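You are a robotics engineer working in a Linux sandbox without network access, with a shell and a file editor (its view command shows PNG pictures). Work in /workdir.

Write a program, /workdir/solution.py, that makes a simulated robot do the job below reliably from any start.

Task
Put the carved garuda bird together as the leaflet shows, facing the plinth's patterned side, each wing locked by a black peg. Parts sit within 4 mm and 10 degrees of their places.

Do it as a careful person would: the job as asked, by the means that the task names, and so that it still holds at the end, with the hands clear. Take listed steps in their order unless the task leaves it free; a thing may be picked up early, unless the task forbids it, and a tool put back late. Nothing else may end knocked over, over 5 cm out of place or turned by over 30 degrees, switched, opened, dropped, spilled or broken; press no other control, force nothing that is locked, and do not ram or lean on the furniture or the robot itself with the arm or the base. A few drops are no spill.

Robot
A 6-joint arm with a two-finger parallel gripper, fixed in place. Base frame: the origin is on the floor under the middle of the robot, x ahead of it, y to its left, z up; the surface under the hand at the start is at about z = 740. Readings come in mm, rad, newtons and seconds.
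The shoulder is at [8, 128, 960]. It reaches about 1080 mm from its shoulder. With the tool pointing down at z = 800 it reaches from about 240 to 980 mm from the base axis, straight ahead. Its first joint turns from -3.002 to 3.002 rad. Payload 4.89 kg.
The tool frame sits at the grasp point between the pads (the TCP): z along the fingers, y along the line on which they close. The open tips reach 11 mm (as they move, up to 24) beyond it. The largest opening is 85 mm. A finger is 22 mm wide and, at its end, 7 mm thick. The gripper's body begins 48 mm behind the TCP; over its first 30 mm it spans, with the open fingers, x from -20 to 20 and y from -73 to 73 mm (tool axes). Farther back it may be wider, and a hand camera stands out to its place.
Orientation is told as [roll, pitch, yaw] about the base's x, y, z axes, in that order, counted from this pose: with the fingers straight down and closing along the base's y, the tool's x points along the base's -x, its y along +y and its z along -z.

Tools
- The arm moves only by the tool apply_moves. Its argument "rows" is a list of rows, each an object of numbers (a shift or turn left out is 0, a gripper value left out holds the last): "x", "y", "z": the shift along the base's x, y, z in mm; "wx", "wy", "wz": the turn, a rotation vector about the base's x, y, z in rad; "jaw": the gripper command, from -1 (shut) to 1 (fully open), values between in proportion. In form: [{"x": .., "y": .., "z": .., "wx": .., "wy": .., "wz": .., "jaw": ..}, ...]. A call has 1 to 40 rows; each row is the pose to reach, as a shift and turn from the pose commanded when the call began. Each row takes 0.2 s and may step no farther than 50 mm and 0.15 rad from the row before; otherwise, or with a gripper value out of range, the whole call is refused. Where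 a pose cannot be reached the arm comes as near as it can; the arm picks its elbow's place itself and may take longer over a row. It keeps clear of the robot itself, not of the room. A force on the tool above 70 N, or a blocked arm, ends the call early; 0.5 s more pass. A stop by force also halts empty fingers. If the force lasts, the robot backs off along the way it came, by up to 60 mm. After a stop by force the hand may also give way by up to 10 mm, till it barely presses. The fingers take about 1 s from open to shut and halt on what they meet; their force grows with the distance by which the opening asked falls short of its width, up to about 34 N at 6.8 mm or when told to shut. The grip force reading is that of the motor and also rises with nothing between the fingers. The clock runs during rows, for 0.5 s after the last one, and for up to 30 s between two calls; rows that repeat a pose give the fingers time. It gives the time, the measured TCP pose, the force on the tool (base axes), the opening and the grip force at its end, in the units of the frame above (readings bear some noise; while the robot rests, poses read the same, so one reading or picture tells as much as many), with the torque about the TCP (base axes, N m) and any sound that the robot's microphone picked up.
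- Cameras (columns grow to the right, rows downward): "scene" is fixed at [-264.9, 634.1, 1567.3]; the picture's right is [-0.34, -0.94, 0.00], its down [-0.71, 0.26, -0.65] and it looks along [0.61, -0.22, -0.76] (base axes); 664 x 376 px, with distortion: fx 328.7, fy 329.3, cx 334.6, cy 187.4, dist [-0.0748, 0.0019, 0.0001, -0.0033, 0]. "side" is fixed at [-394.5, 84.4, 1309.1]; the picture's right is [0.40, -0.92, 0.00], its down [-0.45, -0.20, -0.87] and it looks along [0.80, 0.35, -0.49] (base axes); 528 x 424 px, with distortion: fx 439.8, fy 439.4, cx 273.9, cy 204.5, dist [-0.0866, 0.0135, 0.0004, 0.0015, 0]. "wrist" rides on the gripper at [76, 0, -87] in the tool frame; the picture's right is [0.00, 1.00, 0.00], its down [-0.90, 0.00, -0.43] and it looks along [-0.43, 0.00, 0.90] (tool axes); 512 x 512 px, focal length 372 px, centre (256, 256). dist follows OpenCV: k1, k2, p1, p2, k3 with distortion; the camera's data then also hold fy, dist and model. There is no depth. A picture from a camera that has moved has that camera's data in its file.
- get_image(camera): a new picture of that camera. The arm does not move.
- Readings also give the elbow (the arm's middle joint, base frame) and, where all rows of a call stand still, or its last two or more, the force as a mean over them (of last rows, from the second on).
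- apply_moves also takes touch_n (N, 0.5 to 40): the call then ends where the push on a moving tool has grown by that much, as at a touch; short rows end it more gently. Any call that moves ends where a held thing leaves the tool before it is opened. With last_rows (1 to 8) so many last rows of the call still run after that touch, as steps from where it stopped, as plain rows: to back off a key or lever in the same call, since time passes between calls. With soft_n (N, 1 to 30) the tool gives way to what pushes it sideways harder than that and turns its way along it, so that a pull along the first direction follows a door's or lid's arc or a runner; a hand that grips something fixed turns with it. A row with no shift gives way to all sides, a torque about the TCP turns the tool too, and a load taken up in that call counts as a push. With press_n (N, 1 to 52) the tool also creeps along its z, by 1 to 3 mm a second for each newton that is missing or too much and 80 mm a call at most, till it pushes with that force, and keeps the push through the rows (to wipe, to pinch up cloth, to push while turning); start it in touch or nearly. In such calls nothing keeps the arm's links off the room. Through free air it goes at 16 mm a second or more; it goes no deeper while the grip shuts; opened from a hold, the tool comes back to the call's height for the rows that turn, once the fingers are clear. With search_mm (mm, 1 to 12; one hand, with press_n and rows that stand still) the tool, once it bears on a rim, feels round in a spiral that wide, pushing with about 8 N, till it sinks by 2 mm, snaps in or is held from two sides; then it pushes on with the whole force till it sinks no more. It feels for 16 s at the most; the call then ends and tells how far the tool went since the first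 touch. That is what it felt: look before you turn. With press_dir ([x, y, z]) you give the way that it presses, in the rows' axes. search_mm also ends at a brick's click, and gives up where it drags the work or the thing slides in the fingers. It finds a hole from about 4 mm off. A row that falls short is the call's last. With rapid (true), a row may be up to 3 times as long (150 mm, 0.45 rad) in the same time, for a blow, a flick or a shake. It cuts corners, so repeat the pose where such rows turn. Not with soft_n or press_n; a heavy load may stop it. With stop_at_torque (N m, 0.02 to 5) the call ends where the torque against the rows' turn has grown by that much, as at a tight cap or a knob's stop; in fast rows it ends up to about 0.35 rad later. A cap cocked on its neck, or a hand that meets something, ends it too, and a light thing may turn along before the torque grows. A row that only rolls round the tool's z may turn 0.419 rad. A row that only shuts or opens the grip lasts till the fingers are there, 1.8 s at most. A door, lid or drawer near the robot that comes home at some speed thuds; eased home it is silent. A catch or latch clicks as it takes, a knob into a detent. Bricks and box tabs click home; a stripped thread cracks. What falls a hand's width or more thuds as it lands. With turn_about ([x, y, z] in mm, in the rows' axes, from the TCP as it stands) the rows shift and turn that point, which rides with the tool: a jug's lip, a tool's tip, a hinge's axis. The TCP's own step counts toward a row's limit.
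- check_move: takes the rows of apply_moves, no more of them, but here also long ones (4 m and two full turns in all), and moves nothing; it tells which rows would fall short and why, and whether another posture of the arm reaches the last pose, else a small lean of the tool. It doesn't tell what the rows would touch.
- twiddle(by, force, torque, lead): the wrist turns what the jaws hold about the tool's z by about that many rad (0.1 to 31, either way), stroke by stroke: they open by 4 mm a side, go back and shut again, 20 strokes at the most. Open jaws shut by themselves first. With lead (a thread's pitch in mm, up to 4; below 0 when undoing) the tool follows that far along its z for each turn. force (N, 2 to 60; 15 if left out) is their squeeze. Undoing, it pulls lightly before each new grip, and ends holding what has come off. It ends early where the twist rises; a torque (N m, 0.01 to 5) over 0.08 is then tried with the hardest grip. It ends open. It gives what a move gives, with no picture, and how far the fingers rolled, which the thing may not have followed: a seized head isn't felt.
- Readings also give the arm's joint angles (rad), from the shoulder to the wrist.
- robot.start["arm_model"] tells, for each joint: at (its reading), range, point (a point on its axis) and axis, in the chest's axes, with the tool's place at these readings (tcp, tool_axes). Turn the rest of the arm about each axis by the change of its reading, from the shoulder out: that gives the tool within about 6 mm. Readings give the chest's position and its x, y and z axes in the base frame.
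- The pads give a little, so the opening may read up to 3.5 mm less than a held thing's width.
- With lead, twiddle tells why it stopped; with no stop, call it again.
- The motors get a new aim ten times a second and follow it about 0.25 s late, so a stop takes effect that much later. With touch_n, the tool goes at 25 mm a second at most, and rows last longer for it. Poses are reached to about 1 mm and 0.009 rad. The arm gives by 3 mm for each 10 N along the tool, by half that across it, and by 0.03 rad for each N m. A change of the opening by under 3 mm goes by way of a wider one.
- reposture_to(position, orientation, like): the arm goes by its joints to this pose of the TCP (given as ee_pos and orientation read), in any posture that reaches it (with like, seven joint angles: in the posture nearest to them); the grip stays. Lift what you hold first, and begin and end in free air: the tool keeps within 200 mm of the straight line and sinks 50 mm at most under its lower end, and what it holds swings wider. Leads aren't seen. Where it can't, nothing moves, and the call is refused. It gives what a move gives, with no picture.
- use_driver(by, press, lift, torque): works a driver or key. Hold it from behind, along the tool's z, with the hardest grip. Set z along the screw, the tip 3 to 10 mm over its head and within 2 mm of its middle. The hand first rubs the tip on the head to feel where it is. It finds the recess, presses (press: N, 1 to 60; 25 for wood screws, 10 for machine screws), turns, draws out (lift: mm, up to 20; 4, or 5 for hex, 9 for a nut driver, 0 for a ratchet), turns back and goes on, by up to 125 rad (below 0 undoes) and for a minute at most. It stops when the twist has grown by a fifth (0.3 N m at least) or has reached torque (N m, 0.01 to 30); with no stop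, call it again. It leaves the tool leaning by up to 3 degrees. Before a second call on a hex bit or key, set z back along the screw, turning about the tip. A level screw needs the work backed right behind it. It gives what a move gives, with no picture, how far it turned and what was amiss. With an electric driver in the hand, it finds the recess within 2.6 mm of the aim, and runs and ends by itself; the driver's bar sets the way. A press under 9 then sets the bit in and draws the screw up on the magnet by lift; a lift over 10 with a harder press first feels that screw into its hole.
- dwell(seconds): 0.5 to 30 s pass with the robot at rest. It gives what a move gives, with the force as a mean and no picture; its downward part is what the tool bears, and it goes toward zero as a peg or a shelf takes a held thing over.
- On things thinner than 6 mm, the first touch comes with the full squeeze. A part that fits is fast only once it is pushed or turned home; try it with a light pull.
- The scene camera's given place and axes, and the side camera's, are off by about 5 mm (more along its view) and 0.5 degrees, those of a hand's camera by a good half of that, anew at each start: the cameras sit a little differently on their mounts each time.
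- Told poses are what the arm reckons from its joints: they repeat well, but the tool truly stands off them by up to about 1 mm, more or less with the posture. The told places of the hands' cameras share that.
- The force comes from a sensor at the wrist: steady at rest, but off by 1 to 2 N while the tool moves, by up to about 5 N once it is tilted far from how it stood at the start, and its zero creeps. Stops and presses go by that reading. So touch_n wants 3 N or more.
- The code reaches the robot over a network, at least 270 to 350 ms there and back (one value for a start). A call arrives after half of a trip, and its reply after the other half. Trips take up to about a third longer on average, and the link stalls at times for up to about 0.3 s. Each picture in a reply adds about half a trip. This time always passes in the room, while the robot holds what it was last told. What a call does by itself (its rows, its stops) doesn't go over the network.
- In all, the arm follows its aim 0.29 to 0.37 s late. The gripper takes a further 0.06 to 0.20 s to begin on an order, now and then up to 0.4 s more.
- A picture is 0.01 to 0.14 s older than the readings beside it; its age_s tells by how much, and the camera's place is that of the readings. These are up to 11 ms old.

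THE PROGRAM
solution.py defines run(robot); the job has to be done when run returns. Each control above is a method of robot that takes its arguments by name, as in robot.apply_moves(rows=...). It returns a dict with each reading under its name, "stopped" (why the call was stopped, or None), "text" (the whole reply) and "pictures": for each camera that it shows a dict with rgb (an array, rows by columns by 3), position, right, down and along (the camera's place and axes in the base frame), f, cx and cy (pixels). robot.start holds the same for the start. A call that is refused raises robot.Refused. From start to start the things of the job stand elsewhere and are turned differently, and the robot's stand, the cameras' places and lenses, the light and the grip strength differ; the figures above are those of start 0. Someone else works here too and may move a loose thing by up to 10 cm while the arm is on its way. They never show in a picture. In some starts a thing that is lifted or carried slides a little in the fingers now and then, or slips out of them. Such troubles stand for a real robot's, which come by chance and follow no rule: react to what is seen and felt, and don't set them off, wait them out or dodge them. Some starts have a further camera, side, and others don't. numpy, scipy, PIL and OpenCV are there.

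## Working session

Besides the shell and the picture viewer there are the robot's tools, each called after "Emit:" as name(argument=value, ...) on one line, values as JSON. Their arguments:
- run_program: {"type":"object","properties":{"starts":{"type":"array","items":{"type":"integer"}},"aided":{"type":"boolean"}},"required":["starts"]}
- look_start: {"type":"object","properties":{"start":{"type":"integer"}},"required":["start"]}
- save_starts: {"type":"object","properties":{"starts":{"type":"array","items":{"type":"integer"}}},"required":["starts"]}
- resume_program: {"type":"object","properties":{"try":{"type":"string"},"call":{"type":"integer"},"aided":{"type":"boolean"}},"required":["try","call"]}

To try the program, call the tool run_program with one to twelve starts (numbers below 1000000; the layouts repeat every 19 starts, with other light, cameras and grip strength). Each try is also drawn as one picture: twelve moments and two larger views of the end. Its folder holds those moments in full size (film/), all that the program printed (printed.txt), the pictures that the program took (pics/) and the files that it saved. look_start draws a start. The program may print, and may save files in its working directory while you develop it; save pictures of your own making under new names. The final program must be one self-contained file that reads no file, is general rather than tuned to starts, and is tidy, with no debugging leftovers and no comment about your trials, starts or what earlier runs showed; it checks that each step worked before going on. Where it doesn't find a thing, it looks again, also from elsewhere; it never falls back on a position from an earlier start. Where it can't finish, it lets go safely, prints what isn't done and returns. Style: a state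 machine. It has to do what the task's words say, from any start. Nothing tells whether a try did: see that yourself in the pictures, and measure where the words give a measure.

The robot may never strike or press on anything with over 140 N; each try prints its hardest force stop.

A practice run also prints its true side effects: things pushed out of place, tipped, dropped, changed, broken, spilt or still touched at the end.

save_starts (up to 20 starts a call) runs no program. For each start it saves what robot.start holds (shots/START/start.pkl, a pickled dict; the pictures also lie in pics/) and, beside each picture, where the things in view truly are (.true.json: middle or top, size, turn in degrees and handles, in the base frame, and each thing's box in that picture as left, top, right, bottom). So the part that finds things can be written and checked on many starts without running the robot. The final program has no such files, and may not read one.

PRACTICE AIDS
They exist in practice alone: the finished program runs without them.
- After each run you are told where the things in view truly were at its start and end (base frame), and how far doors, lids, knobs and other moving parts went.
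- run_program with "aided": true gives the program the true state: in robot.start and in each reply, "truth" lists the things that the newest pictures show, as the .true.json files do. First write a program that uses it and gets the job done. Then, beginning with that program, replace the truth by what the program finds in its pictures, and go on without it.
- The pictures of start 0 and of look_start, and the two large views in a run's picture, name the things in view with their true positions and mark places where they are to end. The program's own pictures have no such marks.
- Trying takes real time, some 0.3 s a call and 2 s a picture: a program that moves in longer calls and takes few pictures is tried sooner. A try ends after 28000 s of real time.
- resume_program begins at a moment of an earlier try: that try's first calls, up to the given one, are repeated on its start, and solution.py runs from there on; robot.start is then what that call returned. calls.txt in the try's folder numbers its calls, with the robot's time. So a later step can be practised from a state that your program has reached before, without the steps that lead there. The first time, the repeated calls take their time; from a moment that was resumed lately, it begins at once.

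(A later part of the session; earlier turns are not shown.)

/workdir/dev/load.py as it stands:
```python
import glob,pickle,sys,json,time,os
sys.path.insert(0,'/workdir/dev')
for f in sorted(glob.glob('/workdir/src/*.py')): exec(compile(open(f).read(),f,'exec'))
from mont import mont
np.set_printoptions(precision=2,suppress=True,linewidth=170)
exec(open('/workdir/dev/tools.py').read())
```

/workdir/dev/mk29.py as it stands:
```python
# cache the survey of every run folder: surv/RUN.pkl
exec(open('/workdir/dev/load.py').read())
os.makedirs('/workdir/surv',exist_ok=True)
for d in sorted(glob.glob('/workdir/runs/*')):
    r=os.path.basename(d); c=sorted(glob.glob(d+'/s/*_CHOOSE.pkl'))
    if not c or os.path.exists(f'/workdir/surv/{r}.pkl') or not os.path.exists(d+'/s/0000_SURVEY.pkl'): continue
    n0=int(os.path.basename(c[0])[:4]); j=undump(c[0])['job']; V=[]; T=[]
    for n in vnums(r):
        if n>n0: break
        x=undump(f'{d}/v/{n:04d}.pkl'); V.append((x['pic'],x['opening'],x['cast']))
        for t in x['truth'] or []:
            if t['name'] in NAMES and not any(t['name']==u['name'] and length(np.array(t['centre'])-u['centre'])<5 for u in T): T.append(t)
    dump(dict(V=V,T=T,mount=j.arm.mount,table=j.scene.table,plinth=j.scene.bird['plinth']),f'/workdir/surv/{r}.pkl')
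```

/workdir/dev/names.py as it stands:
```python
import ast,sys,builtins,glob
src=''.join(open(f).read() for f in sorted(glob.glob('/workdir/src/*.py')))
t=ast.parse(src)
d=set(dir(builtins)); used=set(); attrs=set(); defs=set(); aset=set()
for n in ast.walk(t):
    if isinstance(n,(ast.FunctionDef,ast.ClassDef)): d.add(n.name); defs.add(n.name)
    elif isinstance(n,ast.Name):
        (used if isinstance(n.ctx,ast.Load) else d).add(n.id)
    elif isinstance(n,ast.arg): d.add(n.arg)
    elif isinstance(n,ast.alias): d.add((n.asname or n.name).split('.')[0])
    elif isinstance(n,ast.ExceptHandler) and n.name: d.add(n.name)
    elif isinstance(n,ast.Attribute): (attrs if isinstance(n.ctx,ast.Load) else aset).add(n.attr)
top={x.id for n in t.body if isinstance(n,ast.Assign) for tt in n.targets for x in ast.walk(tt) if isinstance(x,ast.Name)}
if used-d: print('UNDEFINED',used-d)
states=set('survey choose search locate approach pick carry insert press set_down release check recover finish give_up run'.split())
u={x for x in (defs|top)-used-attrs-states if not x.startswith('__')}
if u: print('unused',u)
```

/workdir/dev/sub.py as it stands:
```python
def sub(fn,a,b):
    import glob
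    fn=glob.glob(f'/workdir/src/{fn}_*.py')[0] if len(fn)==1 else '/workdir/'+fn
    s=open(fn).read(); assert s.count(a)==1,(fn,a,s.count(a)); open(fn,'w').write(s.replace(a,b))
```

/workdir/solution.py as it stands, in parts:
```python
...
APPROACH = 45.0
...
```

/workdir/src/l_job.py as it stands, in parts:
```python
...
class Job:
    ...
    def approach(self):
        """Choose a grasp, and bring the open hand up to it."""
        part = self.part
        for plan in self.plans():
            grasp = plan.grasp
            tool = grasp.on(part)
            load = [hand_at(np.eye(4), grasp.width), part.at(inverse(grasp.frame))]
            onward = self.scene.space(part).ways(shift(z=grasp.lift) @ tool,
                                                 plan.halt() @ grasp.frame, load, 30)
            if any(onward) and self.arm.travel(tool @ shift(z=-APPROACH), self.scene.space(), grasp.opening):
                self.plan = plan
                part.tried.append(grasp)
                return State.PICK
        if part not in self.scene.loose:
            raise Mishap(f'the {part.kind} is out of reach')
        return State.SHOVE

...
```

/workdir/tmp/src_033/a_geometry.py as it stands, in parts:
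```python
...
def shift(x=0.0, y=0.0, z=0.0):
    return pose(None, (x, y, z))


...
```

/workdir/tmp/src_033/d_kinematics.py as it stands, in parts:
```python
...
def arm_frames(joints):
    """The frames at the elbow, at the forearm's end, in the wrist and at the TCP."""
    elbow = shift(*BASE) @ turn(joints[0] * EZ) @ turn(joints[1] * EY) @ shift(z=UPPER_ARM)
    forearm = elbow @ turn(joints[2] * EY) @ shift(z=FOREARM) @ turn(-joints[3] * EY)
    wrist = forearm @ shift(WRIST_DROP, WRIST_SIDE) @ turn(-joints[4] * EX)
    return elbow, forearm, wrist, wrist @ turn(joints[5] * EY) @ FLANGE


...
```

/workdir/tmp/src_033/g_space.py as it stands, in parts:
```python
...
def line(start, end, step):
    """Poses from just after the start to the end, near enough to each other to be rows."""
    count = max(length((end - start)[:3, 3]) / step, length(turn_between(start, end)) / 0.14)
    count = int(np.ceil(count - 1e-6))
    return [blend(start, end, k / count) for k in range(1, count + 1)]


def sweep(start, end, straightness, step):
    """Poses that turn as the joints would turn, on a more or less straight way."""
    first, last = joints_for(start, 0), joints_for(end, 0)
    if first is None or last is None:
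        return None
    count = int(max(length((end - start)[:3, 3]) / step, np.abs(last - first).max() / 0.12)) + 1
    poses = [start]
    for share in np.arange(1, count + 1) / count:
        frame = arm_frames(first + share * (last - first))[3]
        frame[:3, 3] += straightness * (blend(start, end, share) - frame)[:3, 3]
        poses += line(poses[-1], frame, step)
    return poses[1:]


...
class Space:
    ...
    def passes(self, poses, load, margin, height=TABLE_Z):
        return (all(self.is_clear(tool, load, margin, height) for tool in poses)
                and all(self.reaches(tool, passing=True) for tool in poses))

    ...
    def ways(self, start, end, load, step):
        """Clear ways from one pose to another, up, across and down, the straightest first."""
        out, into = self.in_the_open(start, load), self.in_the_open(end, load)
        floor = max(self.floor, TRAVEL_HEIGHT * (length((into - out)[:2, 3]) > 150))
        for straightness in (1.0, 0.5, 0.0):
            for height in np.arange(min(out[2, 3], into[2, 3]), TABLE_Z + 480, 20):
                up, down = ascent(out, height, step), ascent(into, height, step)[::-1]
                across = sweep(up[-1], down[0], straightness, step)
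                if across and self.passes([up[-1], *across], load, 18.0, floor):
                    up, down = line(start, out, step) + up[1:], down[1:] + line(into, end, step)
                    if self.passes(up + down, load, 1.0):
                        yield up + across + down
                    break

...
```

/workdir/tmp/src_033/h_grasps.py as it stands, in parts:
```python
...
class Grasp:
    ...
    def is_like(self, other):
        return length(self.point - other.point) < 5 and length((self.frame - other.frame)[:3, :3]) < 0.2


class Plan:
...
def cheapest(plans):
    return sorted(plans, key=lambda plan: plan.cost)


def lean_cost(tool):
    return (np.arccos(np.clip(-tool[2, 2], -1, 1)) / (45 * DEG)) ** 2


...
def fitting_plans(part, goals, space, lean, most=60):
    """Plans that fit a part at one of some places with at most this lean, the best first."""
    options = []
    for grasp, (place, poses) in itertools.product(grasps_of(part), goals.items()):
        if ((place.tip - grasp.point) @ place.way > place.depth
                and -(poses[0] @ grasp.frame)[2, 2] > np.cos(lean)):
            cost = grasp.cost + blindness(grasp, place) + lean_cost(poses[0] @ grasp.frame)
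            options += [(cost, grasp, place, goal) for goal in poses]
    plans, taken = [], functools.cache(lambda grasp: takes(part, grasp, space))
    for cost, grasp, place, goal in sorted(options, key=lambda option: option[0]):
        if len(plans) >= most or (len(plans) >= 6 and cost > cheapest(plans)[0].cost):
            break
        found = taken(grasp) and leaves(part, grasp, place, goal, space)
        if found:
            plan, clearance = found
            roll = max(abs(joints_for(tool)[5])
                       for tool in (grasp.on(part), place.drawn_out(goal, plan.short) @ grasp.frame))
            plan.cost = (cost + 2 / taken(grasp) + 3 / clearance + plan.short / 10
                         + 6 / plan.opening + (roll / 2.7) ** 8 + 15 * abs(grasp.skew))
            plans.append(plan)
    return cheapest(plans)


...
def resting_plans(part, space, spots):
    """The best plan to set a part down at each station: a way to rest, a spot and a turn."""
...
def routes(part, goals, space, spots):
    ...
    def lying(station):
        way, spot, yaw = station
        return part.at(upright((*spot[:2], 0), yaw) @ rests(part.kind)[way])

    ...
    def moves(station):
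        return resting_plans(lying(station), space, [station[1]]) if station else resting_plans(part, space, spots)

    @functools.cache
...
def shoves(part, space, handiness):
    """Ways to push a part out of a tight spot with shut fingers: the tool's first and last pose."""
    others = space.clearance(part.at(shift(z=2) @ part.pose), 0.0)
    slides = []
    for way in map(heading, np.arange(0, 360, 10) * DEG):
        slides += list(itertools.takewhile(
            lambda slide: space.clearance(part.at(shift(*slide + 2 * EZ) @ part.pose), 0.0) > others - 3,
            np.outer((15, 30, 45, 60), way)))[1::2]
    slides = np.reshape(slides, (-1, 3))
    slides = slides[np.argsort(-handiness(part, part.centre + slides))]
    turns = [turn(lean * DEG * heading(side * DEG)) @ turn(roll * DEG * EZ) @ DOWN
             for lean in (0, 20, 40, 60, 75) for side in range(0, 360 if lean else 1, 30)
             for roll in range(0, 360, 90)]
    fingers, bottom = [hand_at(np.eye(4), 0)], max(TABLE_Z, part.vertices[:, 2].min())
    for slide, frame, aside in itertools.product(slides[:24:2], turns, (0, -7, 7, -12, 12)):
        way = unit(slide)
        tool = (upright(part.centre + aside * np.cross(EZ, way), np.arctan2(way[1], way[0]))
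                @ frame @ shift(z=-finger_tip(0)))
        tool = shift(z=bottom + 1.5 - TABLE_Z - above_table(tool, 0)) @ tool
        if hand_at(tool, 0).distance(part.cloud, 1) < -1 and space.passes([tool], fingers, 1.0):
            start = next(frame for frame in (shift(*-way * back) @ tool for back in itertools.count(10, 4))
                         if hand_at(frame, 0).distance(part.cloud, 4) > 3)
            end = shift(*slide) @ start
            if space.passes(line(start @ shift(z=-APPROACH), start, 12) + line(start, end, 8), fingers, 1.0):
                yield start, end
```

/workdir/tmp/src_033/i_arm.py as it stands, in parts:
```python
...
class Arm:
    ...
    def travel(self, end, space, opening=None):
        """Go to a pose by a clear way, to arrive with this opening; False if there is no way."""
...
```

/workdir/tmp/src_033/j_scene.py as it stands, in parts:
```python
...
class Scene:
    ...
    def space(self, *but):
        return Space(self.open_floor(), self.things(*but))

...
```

```bash
cd /workdir && python3 - <<'E'
exec(open('dev/sub.py').read())
sub('g','''def sweep(start, end, straightness, step):
    """Poses that turn as the joints would turn, on a more or less straight way."""''','''def sweep(start, end, straightness, lag, step):
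    """Poses that turn as the joints would, the last one early or late, on a more or less straight way."""''')
sub('g','''        frame = arm_frames(first + share * (last - first))[3]''','''        frame = arm_frames(first + share ** np.r_[np.ones(5), lag] * (last - first))[3]''')
sub('g','''        for straightness in (1.0, 0.5, 0.0):''','''        for straightness, lag in ((1, 1), (0.5, 1), (0, 1), (0.5, 0.3), (0.5, 4)):''')
sub('g','''sweep(up[-1], down[0], straightness, step)''','''sweep(up[-1], down[0], straightness, lag, step)''')
sub('h','''def lean_cost(tool):''','''def varied(plans):
    """The plans by their cost, but with those that only repeat a grasp put further back."""
    plans = cheapest(plans)
    repeats = {plan: sum(plan.grasp.is_like(other.grasp) for other in plans[:rank])
               for rank, plan in enumerate(plans)}
    return sorted(plans, key=lambda plan: plan.cost + repeats[plan] / 2)


def lean_cost(tool):''')
sub('h','''            plans.append(plan)
    return cheapest(plans)''','''            plans.append(plan)
    return varied(plans)''')
sub('h','''        return resting_plans(lying(station), space, [station[1]]) if station else resting_plans(part, space, spots)
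''','''        if station:
            return resting_plans(lying(station), space, [station[1]])
        return resting_plans(part, space, spots)
''')
E
sed -i '/^plan=next/,$d' dev/t35.py; time python3 dev/t35.py; W=200 dev/lg 038_start65 60 100 "^== |^[A-Z_]+:|\[locate|\[pick|review|left the" | head -50;  W=200 dev/lg 038_start65 205 245 "^== |^[A-Z_]+:|\[locate|\[pick|left the" | head -50
```

```text
aim [327.26 326.57 805.25] [0.59 0.28 2.18 2.21 1.62 2.95] [array([ 20., 560., 740.]), array([320., 320., 740.]), array([580., 260., 740.])]
left peg 6.26 True True [ 1.09  0.59  2.44  3.16  2.49 -1.74] [ 0.35  0.33  1.83  2.31  1.07 -1.27] 37 88
left peg 6.56 True True [ 0.96  0.43  2.46  3.07  2.21 -1.86] [ 0.25  0.38  1.84  2.21  0.79 -1.59] 56 96
left peg 6.28 True True [ 1.09  0.59  2.44  3.16  2.49 -1.74] [ 0.34  0.36  1.75  2.16  1.05 -1.48] 37 88
left peg 6.59 True True [ 0.96  0.43  2.46  3.07  2.21 -1.86] [ 0.34  0.7   1.15  1.24  1.05 -2.53] 56 88
left peg 7.22 True True [ 0.81  0.3   2.46  2.92  1.94 -1.98] [ 0.28  0.46  2.23  3.54  0.86 -0.52] 75 94
left peg 6.31 True True [ 1.09  0.59  2.44  3.16  2.49 -1.74] [0.76 0.42 1.7  2.33 2.06 1.15] 37 68
left peg 6.73 True True [ 0.96  0.43  2.46  3.07  2.21 -1.86] [ 0.27  0.33  2.03  2.7   0.85 -1.08] 56 94
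left peg 7.31 True True [ 0.81  0.3   2.46  2.92  1.94 -1.98] [ 0.2   0.43  2.12  3.01  0.59 -1.04] 75 102
left peg 6.32 True True [ 1.09  0.59  2.44  3.16  2.49 -1.74] [0.64 0.32 1.95 2.76 1.76 0.34] 37 75
left peg 6.74 True True [ 0.96  0.43  2.46  3.07  2.21 -1.86] [ 0.3   0.32  2.1   2.91  0.93 -0.84] 56 92
left peg 6.32 True True [ 1.09  0.59  2.44  3.16  2.49 -1.74] [ 0.42  0.64  1.19  1.41  1.25 -2.52] 37 83
left peg 7.35 True True [ 0.81  0.3   2.46  2.92  1.94 -1.98] [0.91 0.64 1.51 1.93 2.6  1.83] 75 28
None 1.08 True True [0.52 0.22 2.38 2.52 1.47 0.89] [0.54 0.23 2.36 2.5  1.5  0.93] 78 78
None 1.27 True True [0.52 0.22 2.38 2.52 1.47 0.89] [0.52 0.23 2.4  2.61 1.46 1.69] 78 79
 best 0.88 [review 1] body [310.7 229.7 768.2] yaw 164.4 tilt 0.3 | err [-1.3 0.7 0.2] tyaw 164 ttilt 0
 best 0.78 [review 1] neck [237.4 306.2 768.8] yaw 44.4 tilt 0.1 | err [-2.6 1.2 0.8] tyaw 142 ttilt 0
 best 0.08 [review 1] peg [167.4 379.2 780.6] yaw -79.9 tilt 101.2 | err [15.4 2.2 13.6] tyaw -9 ttilt 0
 like 0.81 [locate] leg [402.9 194.4 780.5] yaw 108.6 tilt 0.0 | err [-1.1 0.4 0.5] tyaw 109 ttilt 0
 like 0.81 [locate] leg [402.9 194.4 780.5] yaw 108.6 tilt 0.0 | err [-1.1 0.4 0.5] tyaw 109 ttilt 0
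== APPROACH leg #62 clock 127.6 cpu 42 real 254
== PICK leg #65 clock 138.4 cpu 44 real 262
 best 0.82 [pick 1] leg [402.8 194.4 780.5] yaw 108.6 tilt 0.0 | err [-1.2 0.4 0.5] tyaw 109 ttilt 0
== CARRY leg #69 clock 144.1 cpu 44 real 267
== INSERT leg #72 clock 152.9 cpu 45 real 271
== PRESS leg #77 clock 160.9 cpu 47 real 283
== RELEASE leg #77 clock 160.9 cpu 47 real 283
== CHECK leg #79 clock 166.3 cpu 47 real 285
 best 0.89 [review 1] tail [662.3 256.3 807. ] yaw -2.4 tilt 0.1 | err [0.3 0.3 0. ] tyaw -1 ttilt 0
 best 0.81 [review 1] body [310.8 228.7 768.2] yaw 163.8 tilt 0.3 | err [-1.2 -0.3 0.2] tyaw 164 ttilt 0
 best 0.61 [review 1] head [576.6 205.3 756.1] yaw -80.5 tilt 0.1 | err [-1.4 0.3 0.1] tyaw -79 ttilt 0
== CHOOSE leg #86 clock 176.6 cpu 48 real 293
== SEARCH leg #86 clock 176.6 cpu 48 real 293
 best 0.93 [review 1] leg holder [182.9 415.2 751.1] yaw -9.2 tilt 0.0 | err [-1.1 0.2 0.1] tyaw -9 ttilt 0
 best 0.75 [review 1] leg [ 6.4 336.5 781.1] yaw -45.2 tilt 0.2 | err [-0.6 -0.5 1.1] tyaw -46 ttilt 0
 best 0.82 [review 1] neck [239.4 305. 768.9] yaw 46.0 tilt 0.1 | err [-0.6 0. 0.9] tyaw 142 ttilt 0
 best 0.71 [review 1] crest [250.4 361.1 773.4] yaw -10.0 tilt 0.1 | err [-0.6 0.1 0.4] tyaw -9 ttilt 0
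 best 0.81 [review 1] peg [308.9 488.6 747.3] yaw -39.3 tilt 92.3 | err [-1.1 0.6 1.3] tyaw -130 ttilt 90
== CHOOSE leg #95 clock 195.1 cpu 54 real 322
== LOCATE leg #95 clock 195.1 cpu 54 real 322
 like 0.81 [locate] wing [809.9 259. 792.9] yaw -0.6 tilt 0.0 | err [-2.1 1. -0.1] tyaw -1 ttilt 0
 like 0.81 [locate] wing [809.9 259. 792.9] yaw -0.6 tilt 0.0 | err [-2.1 1. -0.1] tyaw -1 ttilt 0
 like 0.81 [locate] wing [809.9 259. 792.9] yaw -0.6 tilt 0.0 | err [-2.1 1. -0.1] tyaw -1 ttilt 0
== APPROACH wing #205 clock 408.8 cpu 77 real 482
== PICK wing #208 clock 415.8 cpu 78 real 488
 best 0.77 [pick 1] wing [809.6 258.7 792.9] yaw -1.1 tilt 0.0 | err [-2.4 0.7 -0.1] tyaw -1 ttilt 0
== CARRY wing #212 clock 421.3 cpu 78 real 492
== INSERT wing #215 clock 433.5 cpu 78 real 501
== PRESS wing #220 clock 440.1 cpu 80 real 514
== RELEASE wing #222 clock 444.1 cpu 81 real 521
== CHECK wing #224 clock 449.4 cpu 81 real 523
== CHOOSE wing #231 clock 460.7 cpu 82 real 535
== SEARCH wing #231 clock 460.7 cpu 82 real 535
== CHOOSE wing #241 clock 483.2 cpu 89 real 574
== LOCATE peg #241 clock 483.2 cpu 89 real 574
real	0m30.435s
user	0m30.694s
sys	0m0.028s
```

```bash
cd /workdir && cat src/a_geometry.py src/b_shapes.py src/e_pictures.py
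```

```text
import collections
import copy
import enum
import functools
import itertools

import cv2
import numpy as np
from scipy import ndimage
from scipy.spatial import ConvexHull, KDTree
from scipy.spatial.transform import Rotation

# ----------------------------------------------------------------------------
# Geometry. Poses are 4 x 4 matrices; lengths are in mm and angles in rad.
# ----------------------------------------------------------------------------

EX, EY, EZ = np.eye(3)
DEG = np.pi / 180


def pose(rotation=None, position=(0, 0, 0)):
    out = np.eye(4)
    if rotation is not None:
        out[:3, :3] = rotation
    out[:3, 3] = position
    return out


def shift(x=0.0, y=0.0, z=0.0):
    return pose(None, (x, y, z))


def turn(vector, about=(0, 0, 0)):
    """The turn by a rotation vector about a point."""
    rotation = cv2.Rodrigues(np.asarray(vector, float))[0]
    return pose(rotation, about - rotation @ about)


def inverse(frame):
    return pose(frame[:3, :3].T, -frame[:3, :3].T @ frame[:3, 3])


def apply(frame, points):
    return np.asarray(points, float) @ frame[:3, :3].T + frame[:3, 3]


def unit(vectors):
    vectors = np.asarray(vectors, float)
    return vectors / np.maximum(np.linalg.norm(vectors, axis=-1, keepdims=True), 1e-12)


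def length(vector):
    return float(np.linalg.norm(vector))


def wrap(angle):
    return (angle + np.pi) % (2 * np.pi) - np.pi


def turn_between(start, end):
    """The rotation vector, in base axes, that takes one pose's axes to another's."""
    return Rotation.from_matrix(end[:3, :3] @ start[:3, :3].T).as_rotvec()


def turn_onto(source, target):
    """The shortest rotation vector that takes one direction to another."""
    axis = np.cross(source, target)
    angle = np.arctan2(length(axis), np.dot(source, target))
    if length(axis) < 1e-9:
        axis = np.cross(source, EY if abs(source[1]) < 0.9 else EX)
    return unit(axis) * angle


def blend(start, end, share):
    rotation = turn(turn_between(start, end) * share)[:3, :3] @ start[:3, :3]
    return pose(rotation, start[:3, 3] + share * (end[:3, 3] - start[:3, 3]))


def yaw_of(frame):
    return np.arctan2(frame[1, 0] - frame[0, 1], frame[0, 0] + frame[1, 1])


def tilt_of(frame):
    return np.arccos(np.clip(frame[2, 2], -1, 1))


def upright(position, yaw):
    return shift(*position) @ turn(yaw * EZ)


def heading(angle):
    return np.array([np.cos(angle), np.sin(angle), 0.0])


# ----------------------------------------------------------------------------
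# Shapes: every thing is a set of coloured convex solids with marks on them.
# ----------------------------------------------------------------------------

(BLUE, WOOD, BROWN, RUSSET, RED, GOLD, BLACK, WHITE,
 HOLE, PATTERN, PRINT, ROOM, HAND) = range(13)


class Solid:
    """The convex hull of some points, with its faces and edges."""

    def __init__(self, points, colour):
        points = np.unique(np.round(np.asarray(points, float), 6), axis=0)
        hull = ConvexHull(points)
        _, first, face = np.unique(np.round(hull.equations, 3) + 0.0, axis=0,
                                   return_index=True, return_inverse=True)
        face = face.ravel()
        self.colour = colour
        self.planes = hull.equations[first]
        self.vertices = points[hull.vertices]
        self.triangles, self.normals = points[hull.simplices], hull.equations[:, :3]
        self.low, self.high = points.min(0), points.max(0)
        ends, sides = [], []
        for i, (corners, neighbours) in enumerate(zip(hull.simplices, hull.neighbors)):
            for k, j in enumerate(neighbours):
                if i < j and face[i] != face[j]:
                    ends.append(points[np.delete(corners, k)])
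                    sides.append((face[i], face[j]))
        self.ends, self.sides = np.array(ends), np.array(sides)

    def front(self, eye):
        return self.planes[:, :3] @ eye + self.planes[:, 3] > 1e-6

    def outline(self, eye):
        """The edges that bound the solid as seen from a point."""
        front = self.front(eye)
        return self.ends[front[self.sides[:, 0]] != front[self.sides[:, 1]]]

    def distance(self, points):
        """A lower bound of each point's distance from the solid; below 0 inside."""
        return (self.planes[:, :3] @ points.T + self.planes[:, 3:]).max(0)


class Mark:
    """A convex patch on a flat face, such as the mouth of a hole."""

    def __init__(self, rim, normal=EZ, colour=HOLE):
        self.colour = colour
        self.vertices = np.asarray(rim, float)
        self.centre = self.vertices.mean(0)
        self.planes = np.r_[normal, -normal @ self.centre - 0.3][None]
        self.ends = np.stack([self.vertices, np.roll(self.vertices, -1, 0)], 1)
        self.triangles = np.insert(self.ends, 2, self.centre, axis=1)
        self.normals = np.tile(normal, (len(self.ends), 1))

    def front(self, eye):
        return self.planes[:, :3] @ unit(eye - self.centre) > 0.2

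    def outline(self, eye):
        return self.ends if self.front(eye).all() else self.ends[:0]


class Shape:
    def __init__(self, solids, marks=()):
        self.solids, self.pieces = list(solids), [*solids, *marks]
        self.vertices = np.vstack([solid.vertices for solid in self.solids])
        self.low, self.high = self.vertices.min(0), self.vertices.max(0)
        self.centre = (self.low + self.high) / 2
        self.radius = np.linalg.norm(self.vertices - self.centre, axis=1).max()

    def exposed(self, points):
        return np.all([solid.distance(points) > -0.05 for solid in self.solids], axis=0)

    @functools.cache
    def skin(self, count):
        """About so many points spread over the surface, with normals, colours and areas."""
        triangles = np.vstack([piece.triangles for piece in self.pieces])
        normals = np.vstack([piece.normals for piece in self.pieces])
        colours = np.concatenate([[piece.colour] * len(piece.normals) for piece in self.pieces])
        spans = triangles[:, 1:] - triangles[:, :1]
        areas = np.cumsum(np.linalg.norm(np.cross(spans[:, 0], spans[:, 1]), axis=1) / 2)
        index = np.searchsorted(areas, (np.arange(count) + 0.5) * areas[-1] / count)
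        shares = np.outer(np.arange(1, count + 1), (0.754878, 0.569840)) % 1
        shares = np.where(shares.sum(1, keepdims=True) > 1, 1 - shares, shares)
        points = triangles[index, 0] + np.einsum('nk,nkd->nd', shares, spans[index])
        keep = self.exposed(points + 0.2 * normals[index])
        return points[keep], normals[index][keep], colours[index][keep], areas[-1] / count

    def cloud(self):
        """Points on the faces and along the edges, close enough to check clearances with."""
        spacing = np.clip(self.radius / 14, 2.5, 12)
        ends = np.vstack([solid.ends for solid in self.solids])
        edges = [np.linspace(a, b, int(length(b - a) / spacing) + 2) for a, b in ends]
        points = np.vstack([self.vertices, *edges, self.skin(int(self.skin(1)[3] / spacing ** 2))[0]])
        return points[np.unique(np.round(points * 2 / spacing), axis=0, return_index=True)[1]]


def ring(radius, z, x=0.0, y=0.0, radius_y=None, count=24):
    angle = np.arange(count) * 2 * np.pi / count
    return np.c_[x + radius * np.cos(angle), y + (radius_y or radius) * np.sin(angle),
                 np.full(count, z)]


def rectangle(width, depth, z, x=0.0, y=0.0):
    return np.array([(x + i * width / 2, y + j * depth / 2, z)
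                     for i, j in ((-1, -1), (1, -1), (1, 1), (-1, 1))])


def block(colour, *layers, x=0.0, y=0.0):
    """A solid through rectangular layers (width, depth, z)."""
    return Solid(np.vstack([rectangle(*layer, x, y) for layer in layers]), colour)


def box(colour, xs, ys, zs):
    return Solid(list(itertools.product(xs, ys, zs)), colour)


def turned(colour, *layers):
    """A solid through round layers (radius, z)."""
    return Solid(np.vstack([ring(*layer) for layer in layers]), colour)


def oval(colour, *layers, half_width=np.inf):
    """A solid through elliptic layers (half width, half depth, z), cut flat at the sides."""
    points = np.vstack([ring(a, z, radius_y=b, count=32) for a, b, z in layers])
    points[:, 0] = np.clip(points[:, 0], -half_width, half_width)
    return Solid(points, colour)


def rod(colour, start, start_radius, end, end_radius):
    """A tapered rod with round ends."""
    ball = np.vstack([ring(np.cos(a), np.sin(a), count=10) for a in np.array([0, 40, 75]) * DEG])
    ball = apply(turn(turn_onto(EZ, unit(np.subtract(end, start)))), ball)
    return Solid(np.vstack([start - ball * start_radius, end + ball * end_radius]), colour)


def plate(colour, thickness, outline):
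    """A flat solid with a convex outline in the x-z plane."""
    return Solid([(x, side * thickness / 2, z) for x, z in outline for side in (-1, 1)], colour)


def prism(colour, width, outline):
    """A solid with a convex outline in the y-z plane."""
    return Solid([(side * width / 2, y, z) for y, z in outline for side in (-1, 1)], colour)


def mirrored(outline):
    return [(-a, b) for a, b in outline]


class Thing:
    """A shape at a pose, with the grasps that have been tried on it."""

    def __init__(self, kind, frame, shape=None):
        self.kind, self.pose, self.tried = kind, frame, []
        self.shape = shape or SHAPES[kind]

    @property
    def centre(self):
        return apply(self.pose, self.shape.centre)

    @property
    def vertices(self):
        return apply(self.pose, self.shape.vertices)

    @property
    def cloud(self):
        return apply(self.pose, self.shape.cloud)

    def at(self, frame):
        return Thing(self.kind, frame, self.shape)

    def distance(self, points, within=30.0):
        """The least distance of the points from the thing, up to a limit."""
        def near(body, local):
            x, y, z = (local > body.low[:, None] - within) & (local < body.high[:, None] + within)
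            return local[:, x & y & z]

        back = inverse(self.pose)
        points = near(self.shape, back[:3, :3] @ points.T + back[:3, 3:])
        for solid in self.shape.solids if points.size else ():
            within = solid.distance(near(solid, points).T).min(initial=within)
        return within


# ----------------------------------------------------------------------------
# Pictures, and what they should show.
# ----------------------------------------------------------------------------

# Each paint runs along a line in the plane of log(red / green) and log(blue / green).
PAINTS = np.array([[(-0.15, 0.14), (-0.28, 0.26)], [(0.14, -0.26), (0.27, -0.47)],
                   [(0.29, -0.20), (0.40, -0.38)], [(0.43, -0.21), (0.64, -0.54)],
                   [(0.50, -0.02), (1.10, -0.13)], [(0.20, -0.63), (0.40, -1.30)],
                   [(0.00, 0.01), (0.07, -0.08)]])
TABLE_HUE = np.array([-0.17, 0.17])
HUE_STEP = 0.012


def ramp(values, zero, one):
    return np.clip((values - zero) / (one - zero), 0, 1)


def hues_of(rgb):
    logs = np.log(cv2.GaussianBlur(rgb.astype(np.float32), (0, 0), 0.7) + 4)
    return logs[..., ::2] - logs[..., 1:2]


def colour_cast(rgb, rough):
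    """How far the camera shifts hues: a rough value, put right by the blue table."""
    hues = hues_of(rgb) - rough
    blue = hues[(hues[..., 1] - hues[..., 0] > 0.15) & (rgb[..., 1] > 50)]
    return rough + np.median(blue, axis=0) - TABLE_HUE if len(blue) > 2000 else rough


def rough_cast(picture, opening):
    """How far the camera shifts hues, judged by the grey fingers."""
    canvas = Canvas(View(picture, opening, CAMERA_MOUNT, 0), [])
    return np.median(hues_of(picture['rgb'])[canvas.colour == HAND], axis=0)


@functools.cache
def paint_table():
    """For a grid of hues, how likely each paint is."""
    steps = (np.arange(256) - 127.5) * HUE_STEP
    hues = np.stack(np.meshgrid(steps, steps, indexing='ij'), -1)[:, :, None] - PAINTS[:, 0]
    spans = PAINTS[:, 1] - PAINTS[:, 0]
    along = np.clip((hues * spans).sum(-1) / (spans ** 2).sum(-1), 0, 1)
    squares = ((hues - along[..., None] * spans) ** 2).sum(-1)
    weights = (1 + squares / 0.12 ** 2) ** -3.0
    return (weights / weights.sum(-1, keepdims=True)).astype(np.float32)


def colour_maps(rgb, cast):
    """For each pixel, from 0 to 255, how well it suits each colour of the shapes."""
    hues = hues_of(rgb) - cast
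    index = np.clip(hues / HUE_STEP + 128, 0, 255).astype(int)
    *paints, grey = np.moveaxis(paint_table()[index[..., 0], index[..., 1]], -1, 0)
    light = cv2.GaussianBlur(rgb[..., 0].astype(np.float32), (0, 0), 0.7)
    around = cv2.morphologyEx(light, cv2.MORPH_CLOSE, np.ones((45, 45), np.uint8))
    # Red and black take on some of the hue of wood nearby; in full light, wood is nearly white.
    paints[RED] = paints[RED] + paints[RUSSET] * ramp(hues[..., 0], 0.5, 0.72)
    warmth = hues[..., 0] - hues[..., 1]
    tinted = paints[WOOD] * ramp(warmth, 0.62, 0.42) * ramp(light / (around + 1), 0.5, 0.35)
    paints[WOOD] = paints[WOOD] - tinted + grey * ramp(light, 210, 235) * ramp(warmth, 0.03, 0.12)
    grey = grey + tinted
    white, other = grey * ramp(light, 80, 120), 0.7 * (1 - paints[BLUE])
    maps = [*paints, grey * ramp(light, 130, 80), white,
            ramp(light / (around + 1), 0.8, 0.55) * (1 - paints[BLUE]),
            paints[BROWN] + paints[WOOD] + paints[GOLD],
            other + 0.3 * white, other, np.ones_like(light)]
    return (np.stack(maps, -1) * 255).astype(np.uint8).reshape(-1, len(maps))


class View:
    """A picture by the hand's camera, with the pose that it was taken from."""

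    def __init__(self, picture, opening, mount, cast):
        self.rgb = picture['rgb']
        self.height, self.width = self.rgb.shape[:2]
        self.focal, self.middle = picture['f'], np.array([picture['cx'], picture['cy']]) - 0.5
        axes = Rotation.from_matrix(np.c_[picture['right'], picture['down'], picture['along']])
        self.tool = pose(axes.as_matrix(), picture['position']) @ inverse(CAMERA_MOUNT)
        self.hand = hand_at(self.tool, opening)
        self.pose = self.tool @ mount
        self.maps = colour_maps(self.rgb, cast)

    @property
    def eye(self):
        return self.pose[:3, 3]

    def local(self, points):
        return (points - self.eye) @ self.pose[:3, :3]

    def pixels(self, local):
        return local[..., :2] / np.maximum(local[..., 2:], 1) * self.focal + self.middle

    def project(self, points):
        return self.pixels(self.local(points))

    def index(self, pixels):
        """The nearest pixels' numbers; 0, a pixel that is never used, if out of the picture."""
        column, row = np.moveaxis((pixels + 0.5).astype(np.int32), -1, 0)
        inside = (column > 0) & (column < self.width) & (row > 0) & (row < self.height)
        return (row * self.width + column) * inside

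    def suits(self, index, colours):
        return self.maps.take(index * self.maps.shape[1] + colours) * np.float32(1 / 255)

    def share_of(self, colour):
        return self.maps[:, colour].mean() / 255

    def grain(self):
        """For each pixel, how clear an edge it lies on, as a vector at twice the edge's angle."""
        logs = np.log(cv2.GaussianBlur(self.rgb.astype(np.float32), (0, 0), 0.8) + 25)
        down, right = np.gradient(logs, axis=(0, 1))
        doubled = np.stack([right ** 2 - down ** 2, 2 * right * down], -1).sum(2)
        slope = np.sqrt(np.linalg.norm(doubled, axis=-1)) + 1e-6
        return doubled / (slope * (cv2.GaussianBlur(slope, (0, 0), 2.2) + 0.02))[..., None]

    def sample(self, pixels):
        return cv2.remap(self.rgb, pixels.astype(np.float32), None, cv2.INTER_CUBIC,
                         borderMode=cv2.BORDER_REPLICATE).astype(np.float32)


class Canvas:
    """What a view shows if some things are where they are thought to be."""

    NEAREST = 5.0

    def __init__(self, view, things):
        self.view = view
        self.depth = np.full((view.height, view.width), 1e4, np.float32)
        self.colour = np.full(self.depth.shape, ROOM, np.uint8)
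        self.draw(view.hand)
        self.depth = cv2.erode(self.depth, np.ones((5, 5), np.uint8))
        self.depth[0, 0] = -1e4
        self.colour[self.depth < 1e4] = HAND
        for thing in things:
            self.draw(thing)

    def plus(self, thing):
        canvas = copy.copy(self)
        canvas.depth, canvas.colour = self.depth.copy(), self.colour.copy()
        canvas.draw(thing)
        return canvas

    def draw(self, thing):
        view = self.view
        frame = inverse(view.pose) @ thing.pose
        eye = inverse(frame)[:3, 3]
        for piece in thing.shape.pieces:
            rows, columns = self.covered(apply(frame, piece.ends))
            planes = piece.planes[piece.front(eye)]
            if len(rows) and len(planes):
                slopes = -planes[:, :3] @ frame[:3, :3].T / (planes @ np.r_[eye, 1])[:, None]
                rays = (np.array([columns, rows]) - view.middle[:, None]) / view.focal
                nearness = (slopes[:, :2] @ rays + slopes[:, 2:]).min(0)
                depth = 1 / np.maximum(nearness, 1 / apply(frame, piece.vertices)[:, 2].max())
                seen = depth < self.depth[rows, columns]
                self.depth[rows[seen], columns[seen]] = depth[seen]
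                self.colour[rows[seen], columns[seen]] = piece.colour

    def covered(self, ends):
        """The rows and columns of the pixels within a convex piece, given its edges."""
        ahead = ends[..., 2] > self.NEAREST
        a, b = np.moveaxis(ends[ahead[:, 0] != ahead[:, 1]], 1, 0)
        cuts = a + (b - a) * (self.NEAREST - a[:, 2:]) / (b - a)[:, 2:]
        corners = self.view.pixels(np.vstack([ends[ahead], cuts]))
        low = np.maximum(corners.min(0, initial=1e6), 0).astype(int)
        size = np.minimum(corners.max(0, initial=-2) + 2, self.depth.shape[::-1]).astype(int) - low
        if size.min() <= 0:
            return (), ()
        mask = np.zeros(size[::-1], np.uint8)
        cv2.fillConvexPoly(mask, cv2.convexHull(((corners - low) * 8).astype(np.int32)), 1, shift=3)
        return rows + low[1], columns + low[0]

    def surplus(self, index, colours):
        """By how much some colours suit some pixels better than those drawn there."""
        return self.view.suits(index, colours) - self.view.suits(index, self.colour.take(index))

    def shows(self, local, slack=4.0):
        """The pixel numbers of points in the camera's axes, and whether each can be seen."""
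        index = self.view.index(self.view.pixels(local))
        return index, self.depth.take(index) > local[..., 2] - slack


class Outline:
    """Points along the edges by which a thing stands out in a view."""

    def __init__(self, thing, backdrop, spacing=3.0):
        self.view = view = backdrop.view
        eye = apply(inverse(thing.pose), view.eye)
        edges = [piece.outline(eye) for piece in thing.shape.pieces]
        counts = [len(ends) for ends in edges]
        colours = np.repeat([piece.colour for piece in thing.shape.pieces], counts)
        hubs = np.repeat([piece.vertices.mean(0) for piece in thing.shape.pieces], counts, axis=0)
        ends, hubs = apply(thing.pose, np.vstack(edges)), apply(thing.pose, hubs)
        spans = np.diff(view.project(ends), axis=1)[:, 0]
        lengths = np.minimum(np.linalg.norm(spans, axis=1), view.width)
        stations = np.arange(spacing / 2, lengths.sum(), spacing)
        edge = np.searchsorted(np.cumsum(lengths), stations)
        share = ((np.cumsum(lengths)[edge] - stations) / lengths[edge])[:, None]
        points = ends[edge, 0] * share + ends[edge, 1] * (1 - share)
        local = view.local(points)
        pixels, depth = view.pixels(local), local[:, 2]
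        normals = unit(spans[edge, ::-1] * (1, -1))
        normals *= np.sign(((pixels - view.project(hubs[edge])) * normals).sum(1))[:, None]

        canvas = backdrop.plus(thing)
        inner, outer = view.index(pixels - 1.5 * normals), view.index(pixels + 2 * normals)
        inside, outside = canvas.colour.take(inner), canvas.colour.take(outer)
        behind = canvas.depth.take(outer) - depth
        slack = 1 + 4 * depth / view.focal
        keep = ((inside == colours[edge]) & (outside != HAND) & (behind > -slack)
                & ((inside != outside) | (behind > 2 * slack)))
        self.points, self.pixels, self.normals = points[keep], pixels[keep], normals[keep]
        self.inside, self.outside = inside[keep], outside[keep]

    def measure(self, reach, plain=0.3):
        """How many pixels farther out the picture has each edge, and how sure that is.

        An edge with the same colour on both sides is at most as sure as `plain`.
        """
        view, count = self.view, len(self.points)
        if not count:
            return np.zeros(0), np.zeros(0)
        steps = np.arange(-reach - 3, reach + 3.1, 0.5)
        line = self.pixels[:, None] + self.normals[:, None] * steps[:, None]
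        along = (self.normals[:, ::-1] * (1, -1))[:, None]
        shades = sum(view.sample(line + k * along) for k in (-1, 0, 1)) / 3
        slope = np.linalg.norm(ndimage.gaussian_filter1d(shades, 1.2, axis=1, order=1), axis=2)
        index = view.index(line)
        lead = view.suits(index, self.inside[:, None]) - view.suits(index, self.outside[:, None])
        change = ramp(np.roll(lead, 5, axis=1) - np.roll(lead, -5, axis=1), 0.1, 0.8)
        change[self.inside == self.outside] = plain if reach < 4 else 0.0
        peaks = (slope >= np.roll(slope, 1, axis=1)) & (slope > np.roll(slope, -1, axis=1))
        sure = peaks * change * ramp(slope, 1, 4) * (np.abs(steps) <= reach)
        best = (sure * np.sqrt(slope) * np.exp(-0.5 * (steps / reach) ** 2)).argmax(1)
        before, peak, after = (slope[np.arange(count), best + k] for k in (-1, 0, 1))
        fine = 0.25 * (before - after) / np.minimum(before - 2 * peak + after, -1e-6)
        return steps[best] + np.clip(fine, -0.5, 0.5), sure[np.arange(count), best]

    def rates(self, pivot):
        """Pixels that each edge moves outward for a shift, and for a turn about the pivot."""
        local = self.view.local(self.points)
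        inward = (self.normals * local[:, :2]).sum(1) / local[:, 2]
        rate = np.c_[self.normals, -inward] * self.view.focal / local[:, 2:]
        rate = rate @ self.view.pose[:3, :3].T
        return np.c_[rate, np.cross(self.points - pivot, rate)]
```

```bash
cd /workdir && python3 - <<'E'
exec(open('dev/sub.py').read())
sub('a','''import collections
import copy
''','''"""Put the carved garuda bird together on its plinth, in the order of the leaflet.

Every thing on the table is known by its shape and colours, and is found by fitting that
shape to pictures from the hand's camera. The job is a state machine (class Job):

    SURVEY    find the table and the things on it, and measure the camera
    CHOOSE    take up the next step: legs, body, wings, pegs, tail, neck, head, crest
    SEARCH    look again, from other sides, for what is missing
    LOCATE    measure the part from close by
    APPROACH  choose a grasp that suits both where the part lies and where it goes
    SHOVE     push a part that cannot be gripped out into the open
    PICK      grip the part, and check the grip
    CARRY     bring it before its place, or over a free spot to grip it anew
    INSERT    line it up by sight, and enter it gently
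    PRESS     push it home
    SET_DOWN  lay it on the table
    RELEASE   let go, and draw back
    CHECK     measure how it sits, and whether the rest still does
    RECOVER   get clear after a mishap
    FINISH    check the whole bird, and take the hand away
    GIVE_UP   let go safely, and say what is not done
"""

import collections
import copy
''')
E
cat > dev/clean.sh <<'E'
#!/bin/bash
cd /workdir; cat src/*.py > solution.py; python3 dev/names.py; python3 -c "import solution" && echo clean built
E
chmod +x dev/clean.sh; dev/clean.sh; awk 'length>108 {print FILENAME":"FNR": "length}' src/*.py; python3 dev/mk24.py; python3 dev/mk29.py >/dev/null 2>&1; cp -r src tmp/src_039; du -sh runs holds surv
```

```text
unused {'shove'}
clean built
src/h_grasps.py:297: 109
src/l_job.py:128: 109
12G	runs
673M	holds
152M	surv
```

```bash
cd /workdir && python3 - <<'E'
exec(open('dev/sub.py').read())
sub('h','''            if space.passes(line(start @ shift(z=-APPROACH), start, 12) + line(start, end, 8), fingers, 1.0):
                yield''','''            poses = line(start @ shift(z=-APPROACH), start, 12) + line(start, end, 8)
            if space.passes(poses, fingers, 1.0):
                yield''')
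sub('l','''            if any(onward) and self.arm.travel(tool @ shift(z=-APPROACH), self.scene.space(), grasp.opening):
''','''            before = tool @ shift(z=-APPROACH)
            if any(onward) and self.arm.travel(before, self.scene.space(), grasp.opening):
''')
E
dev/clean.sh; rm -rf runs/038_start{1026,53,55,56,57,61,62,64,65,67}; rm -rf tmp/src_039; cp -r src tmp/src_039
```

```text
unused {'shove'}
clean built
```

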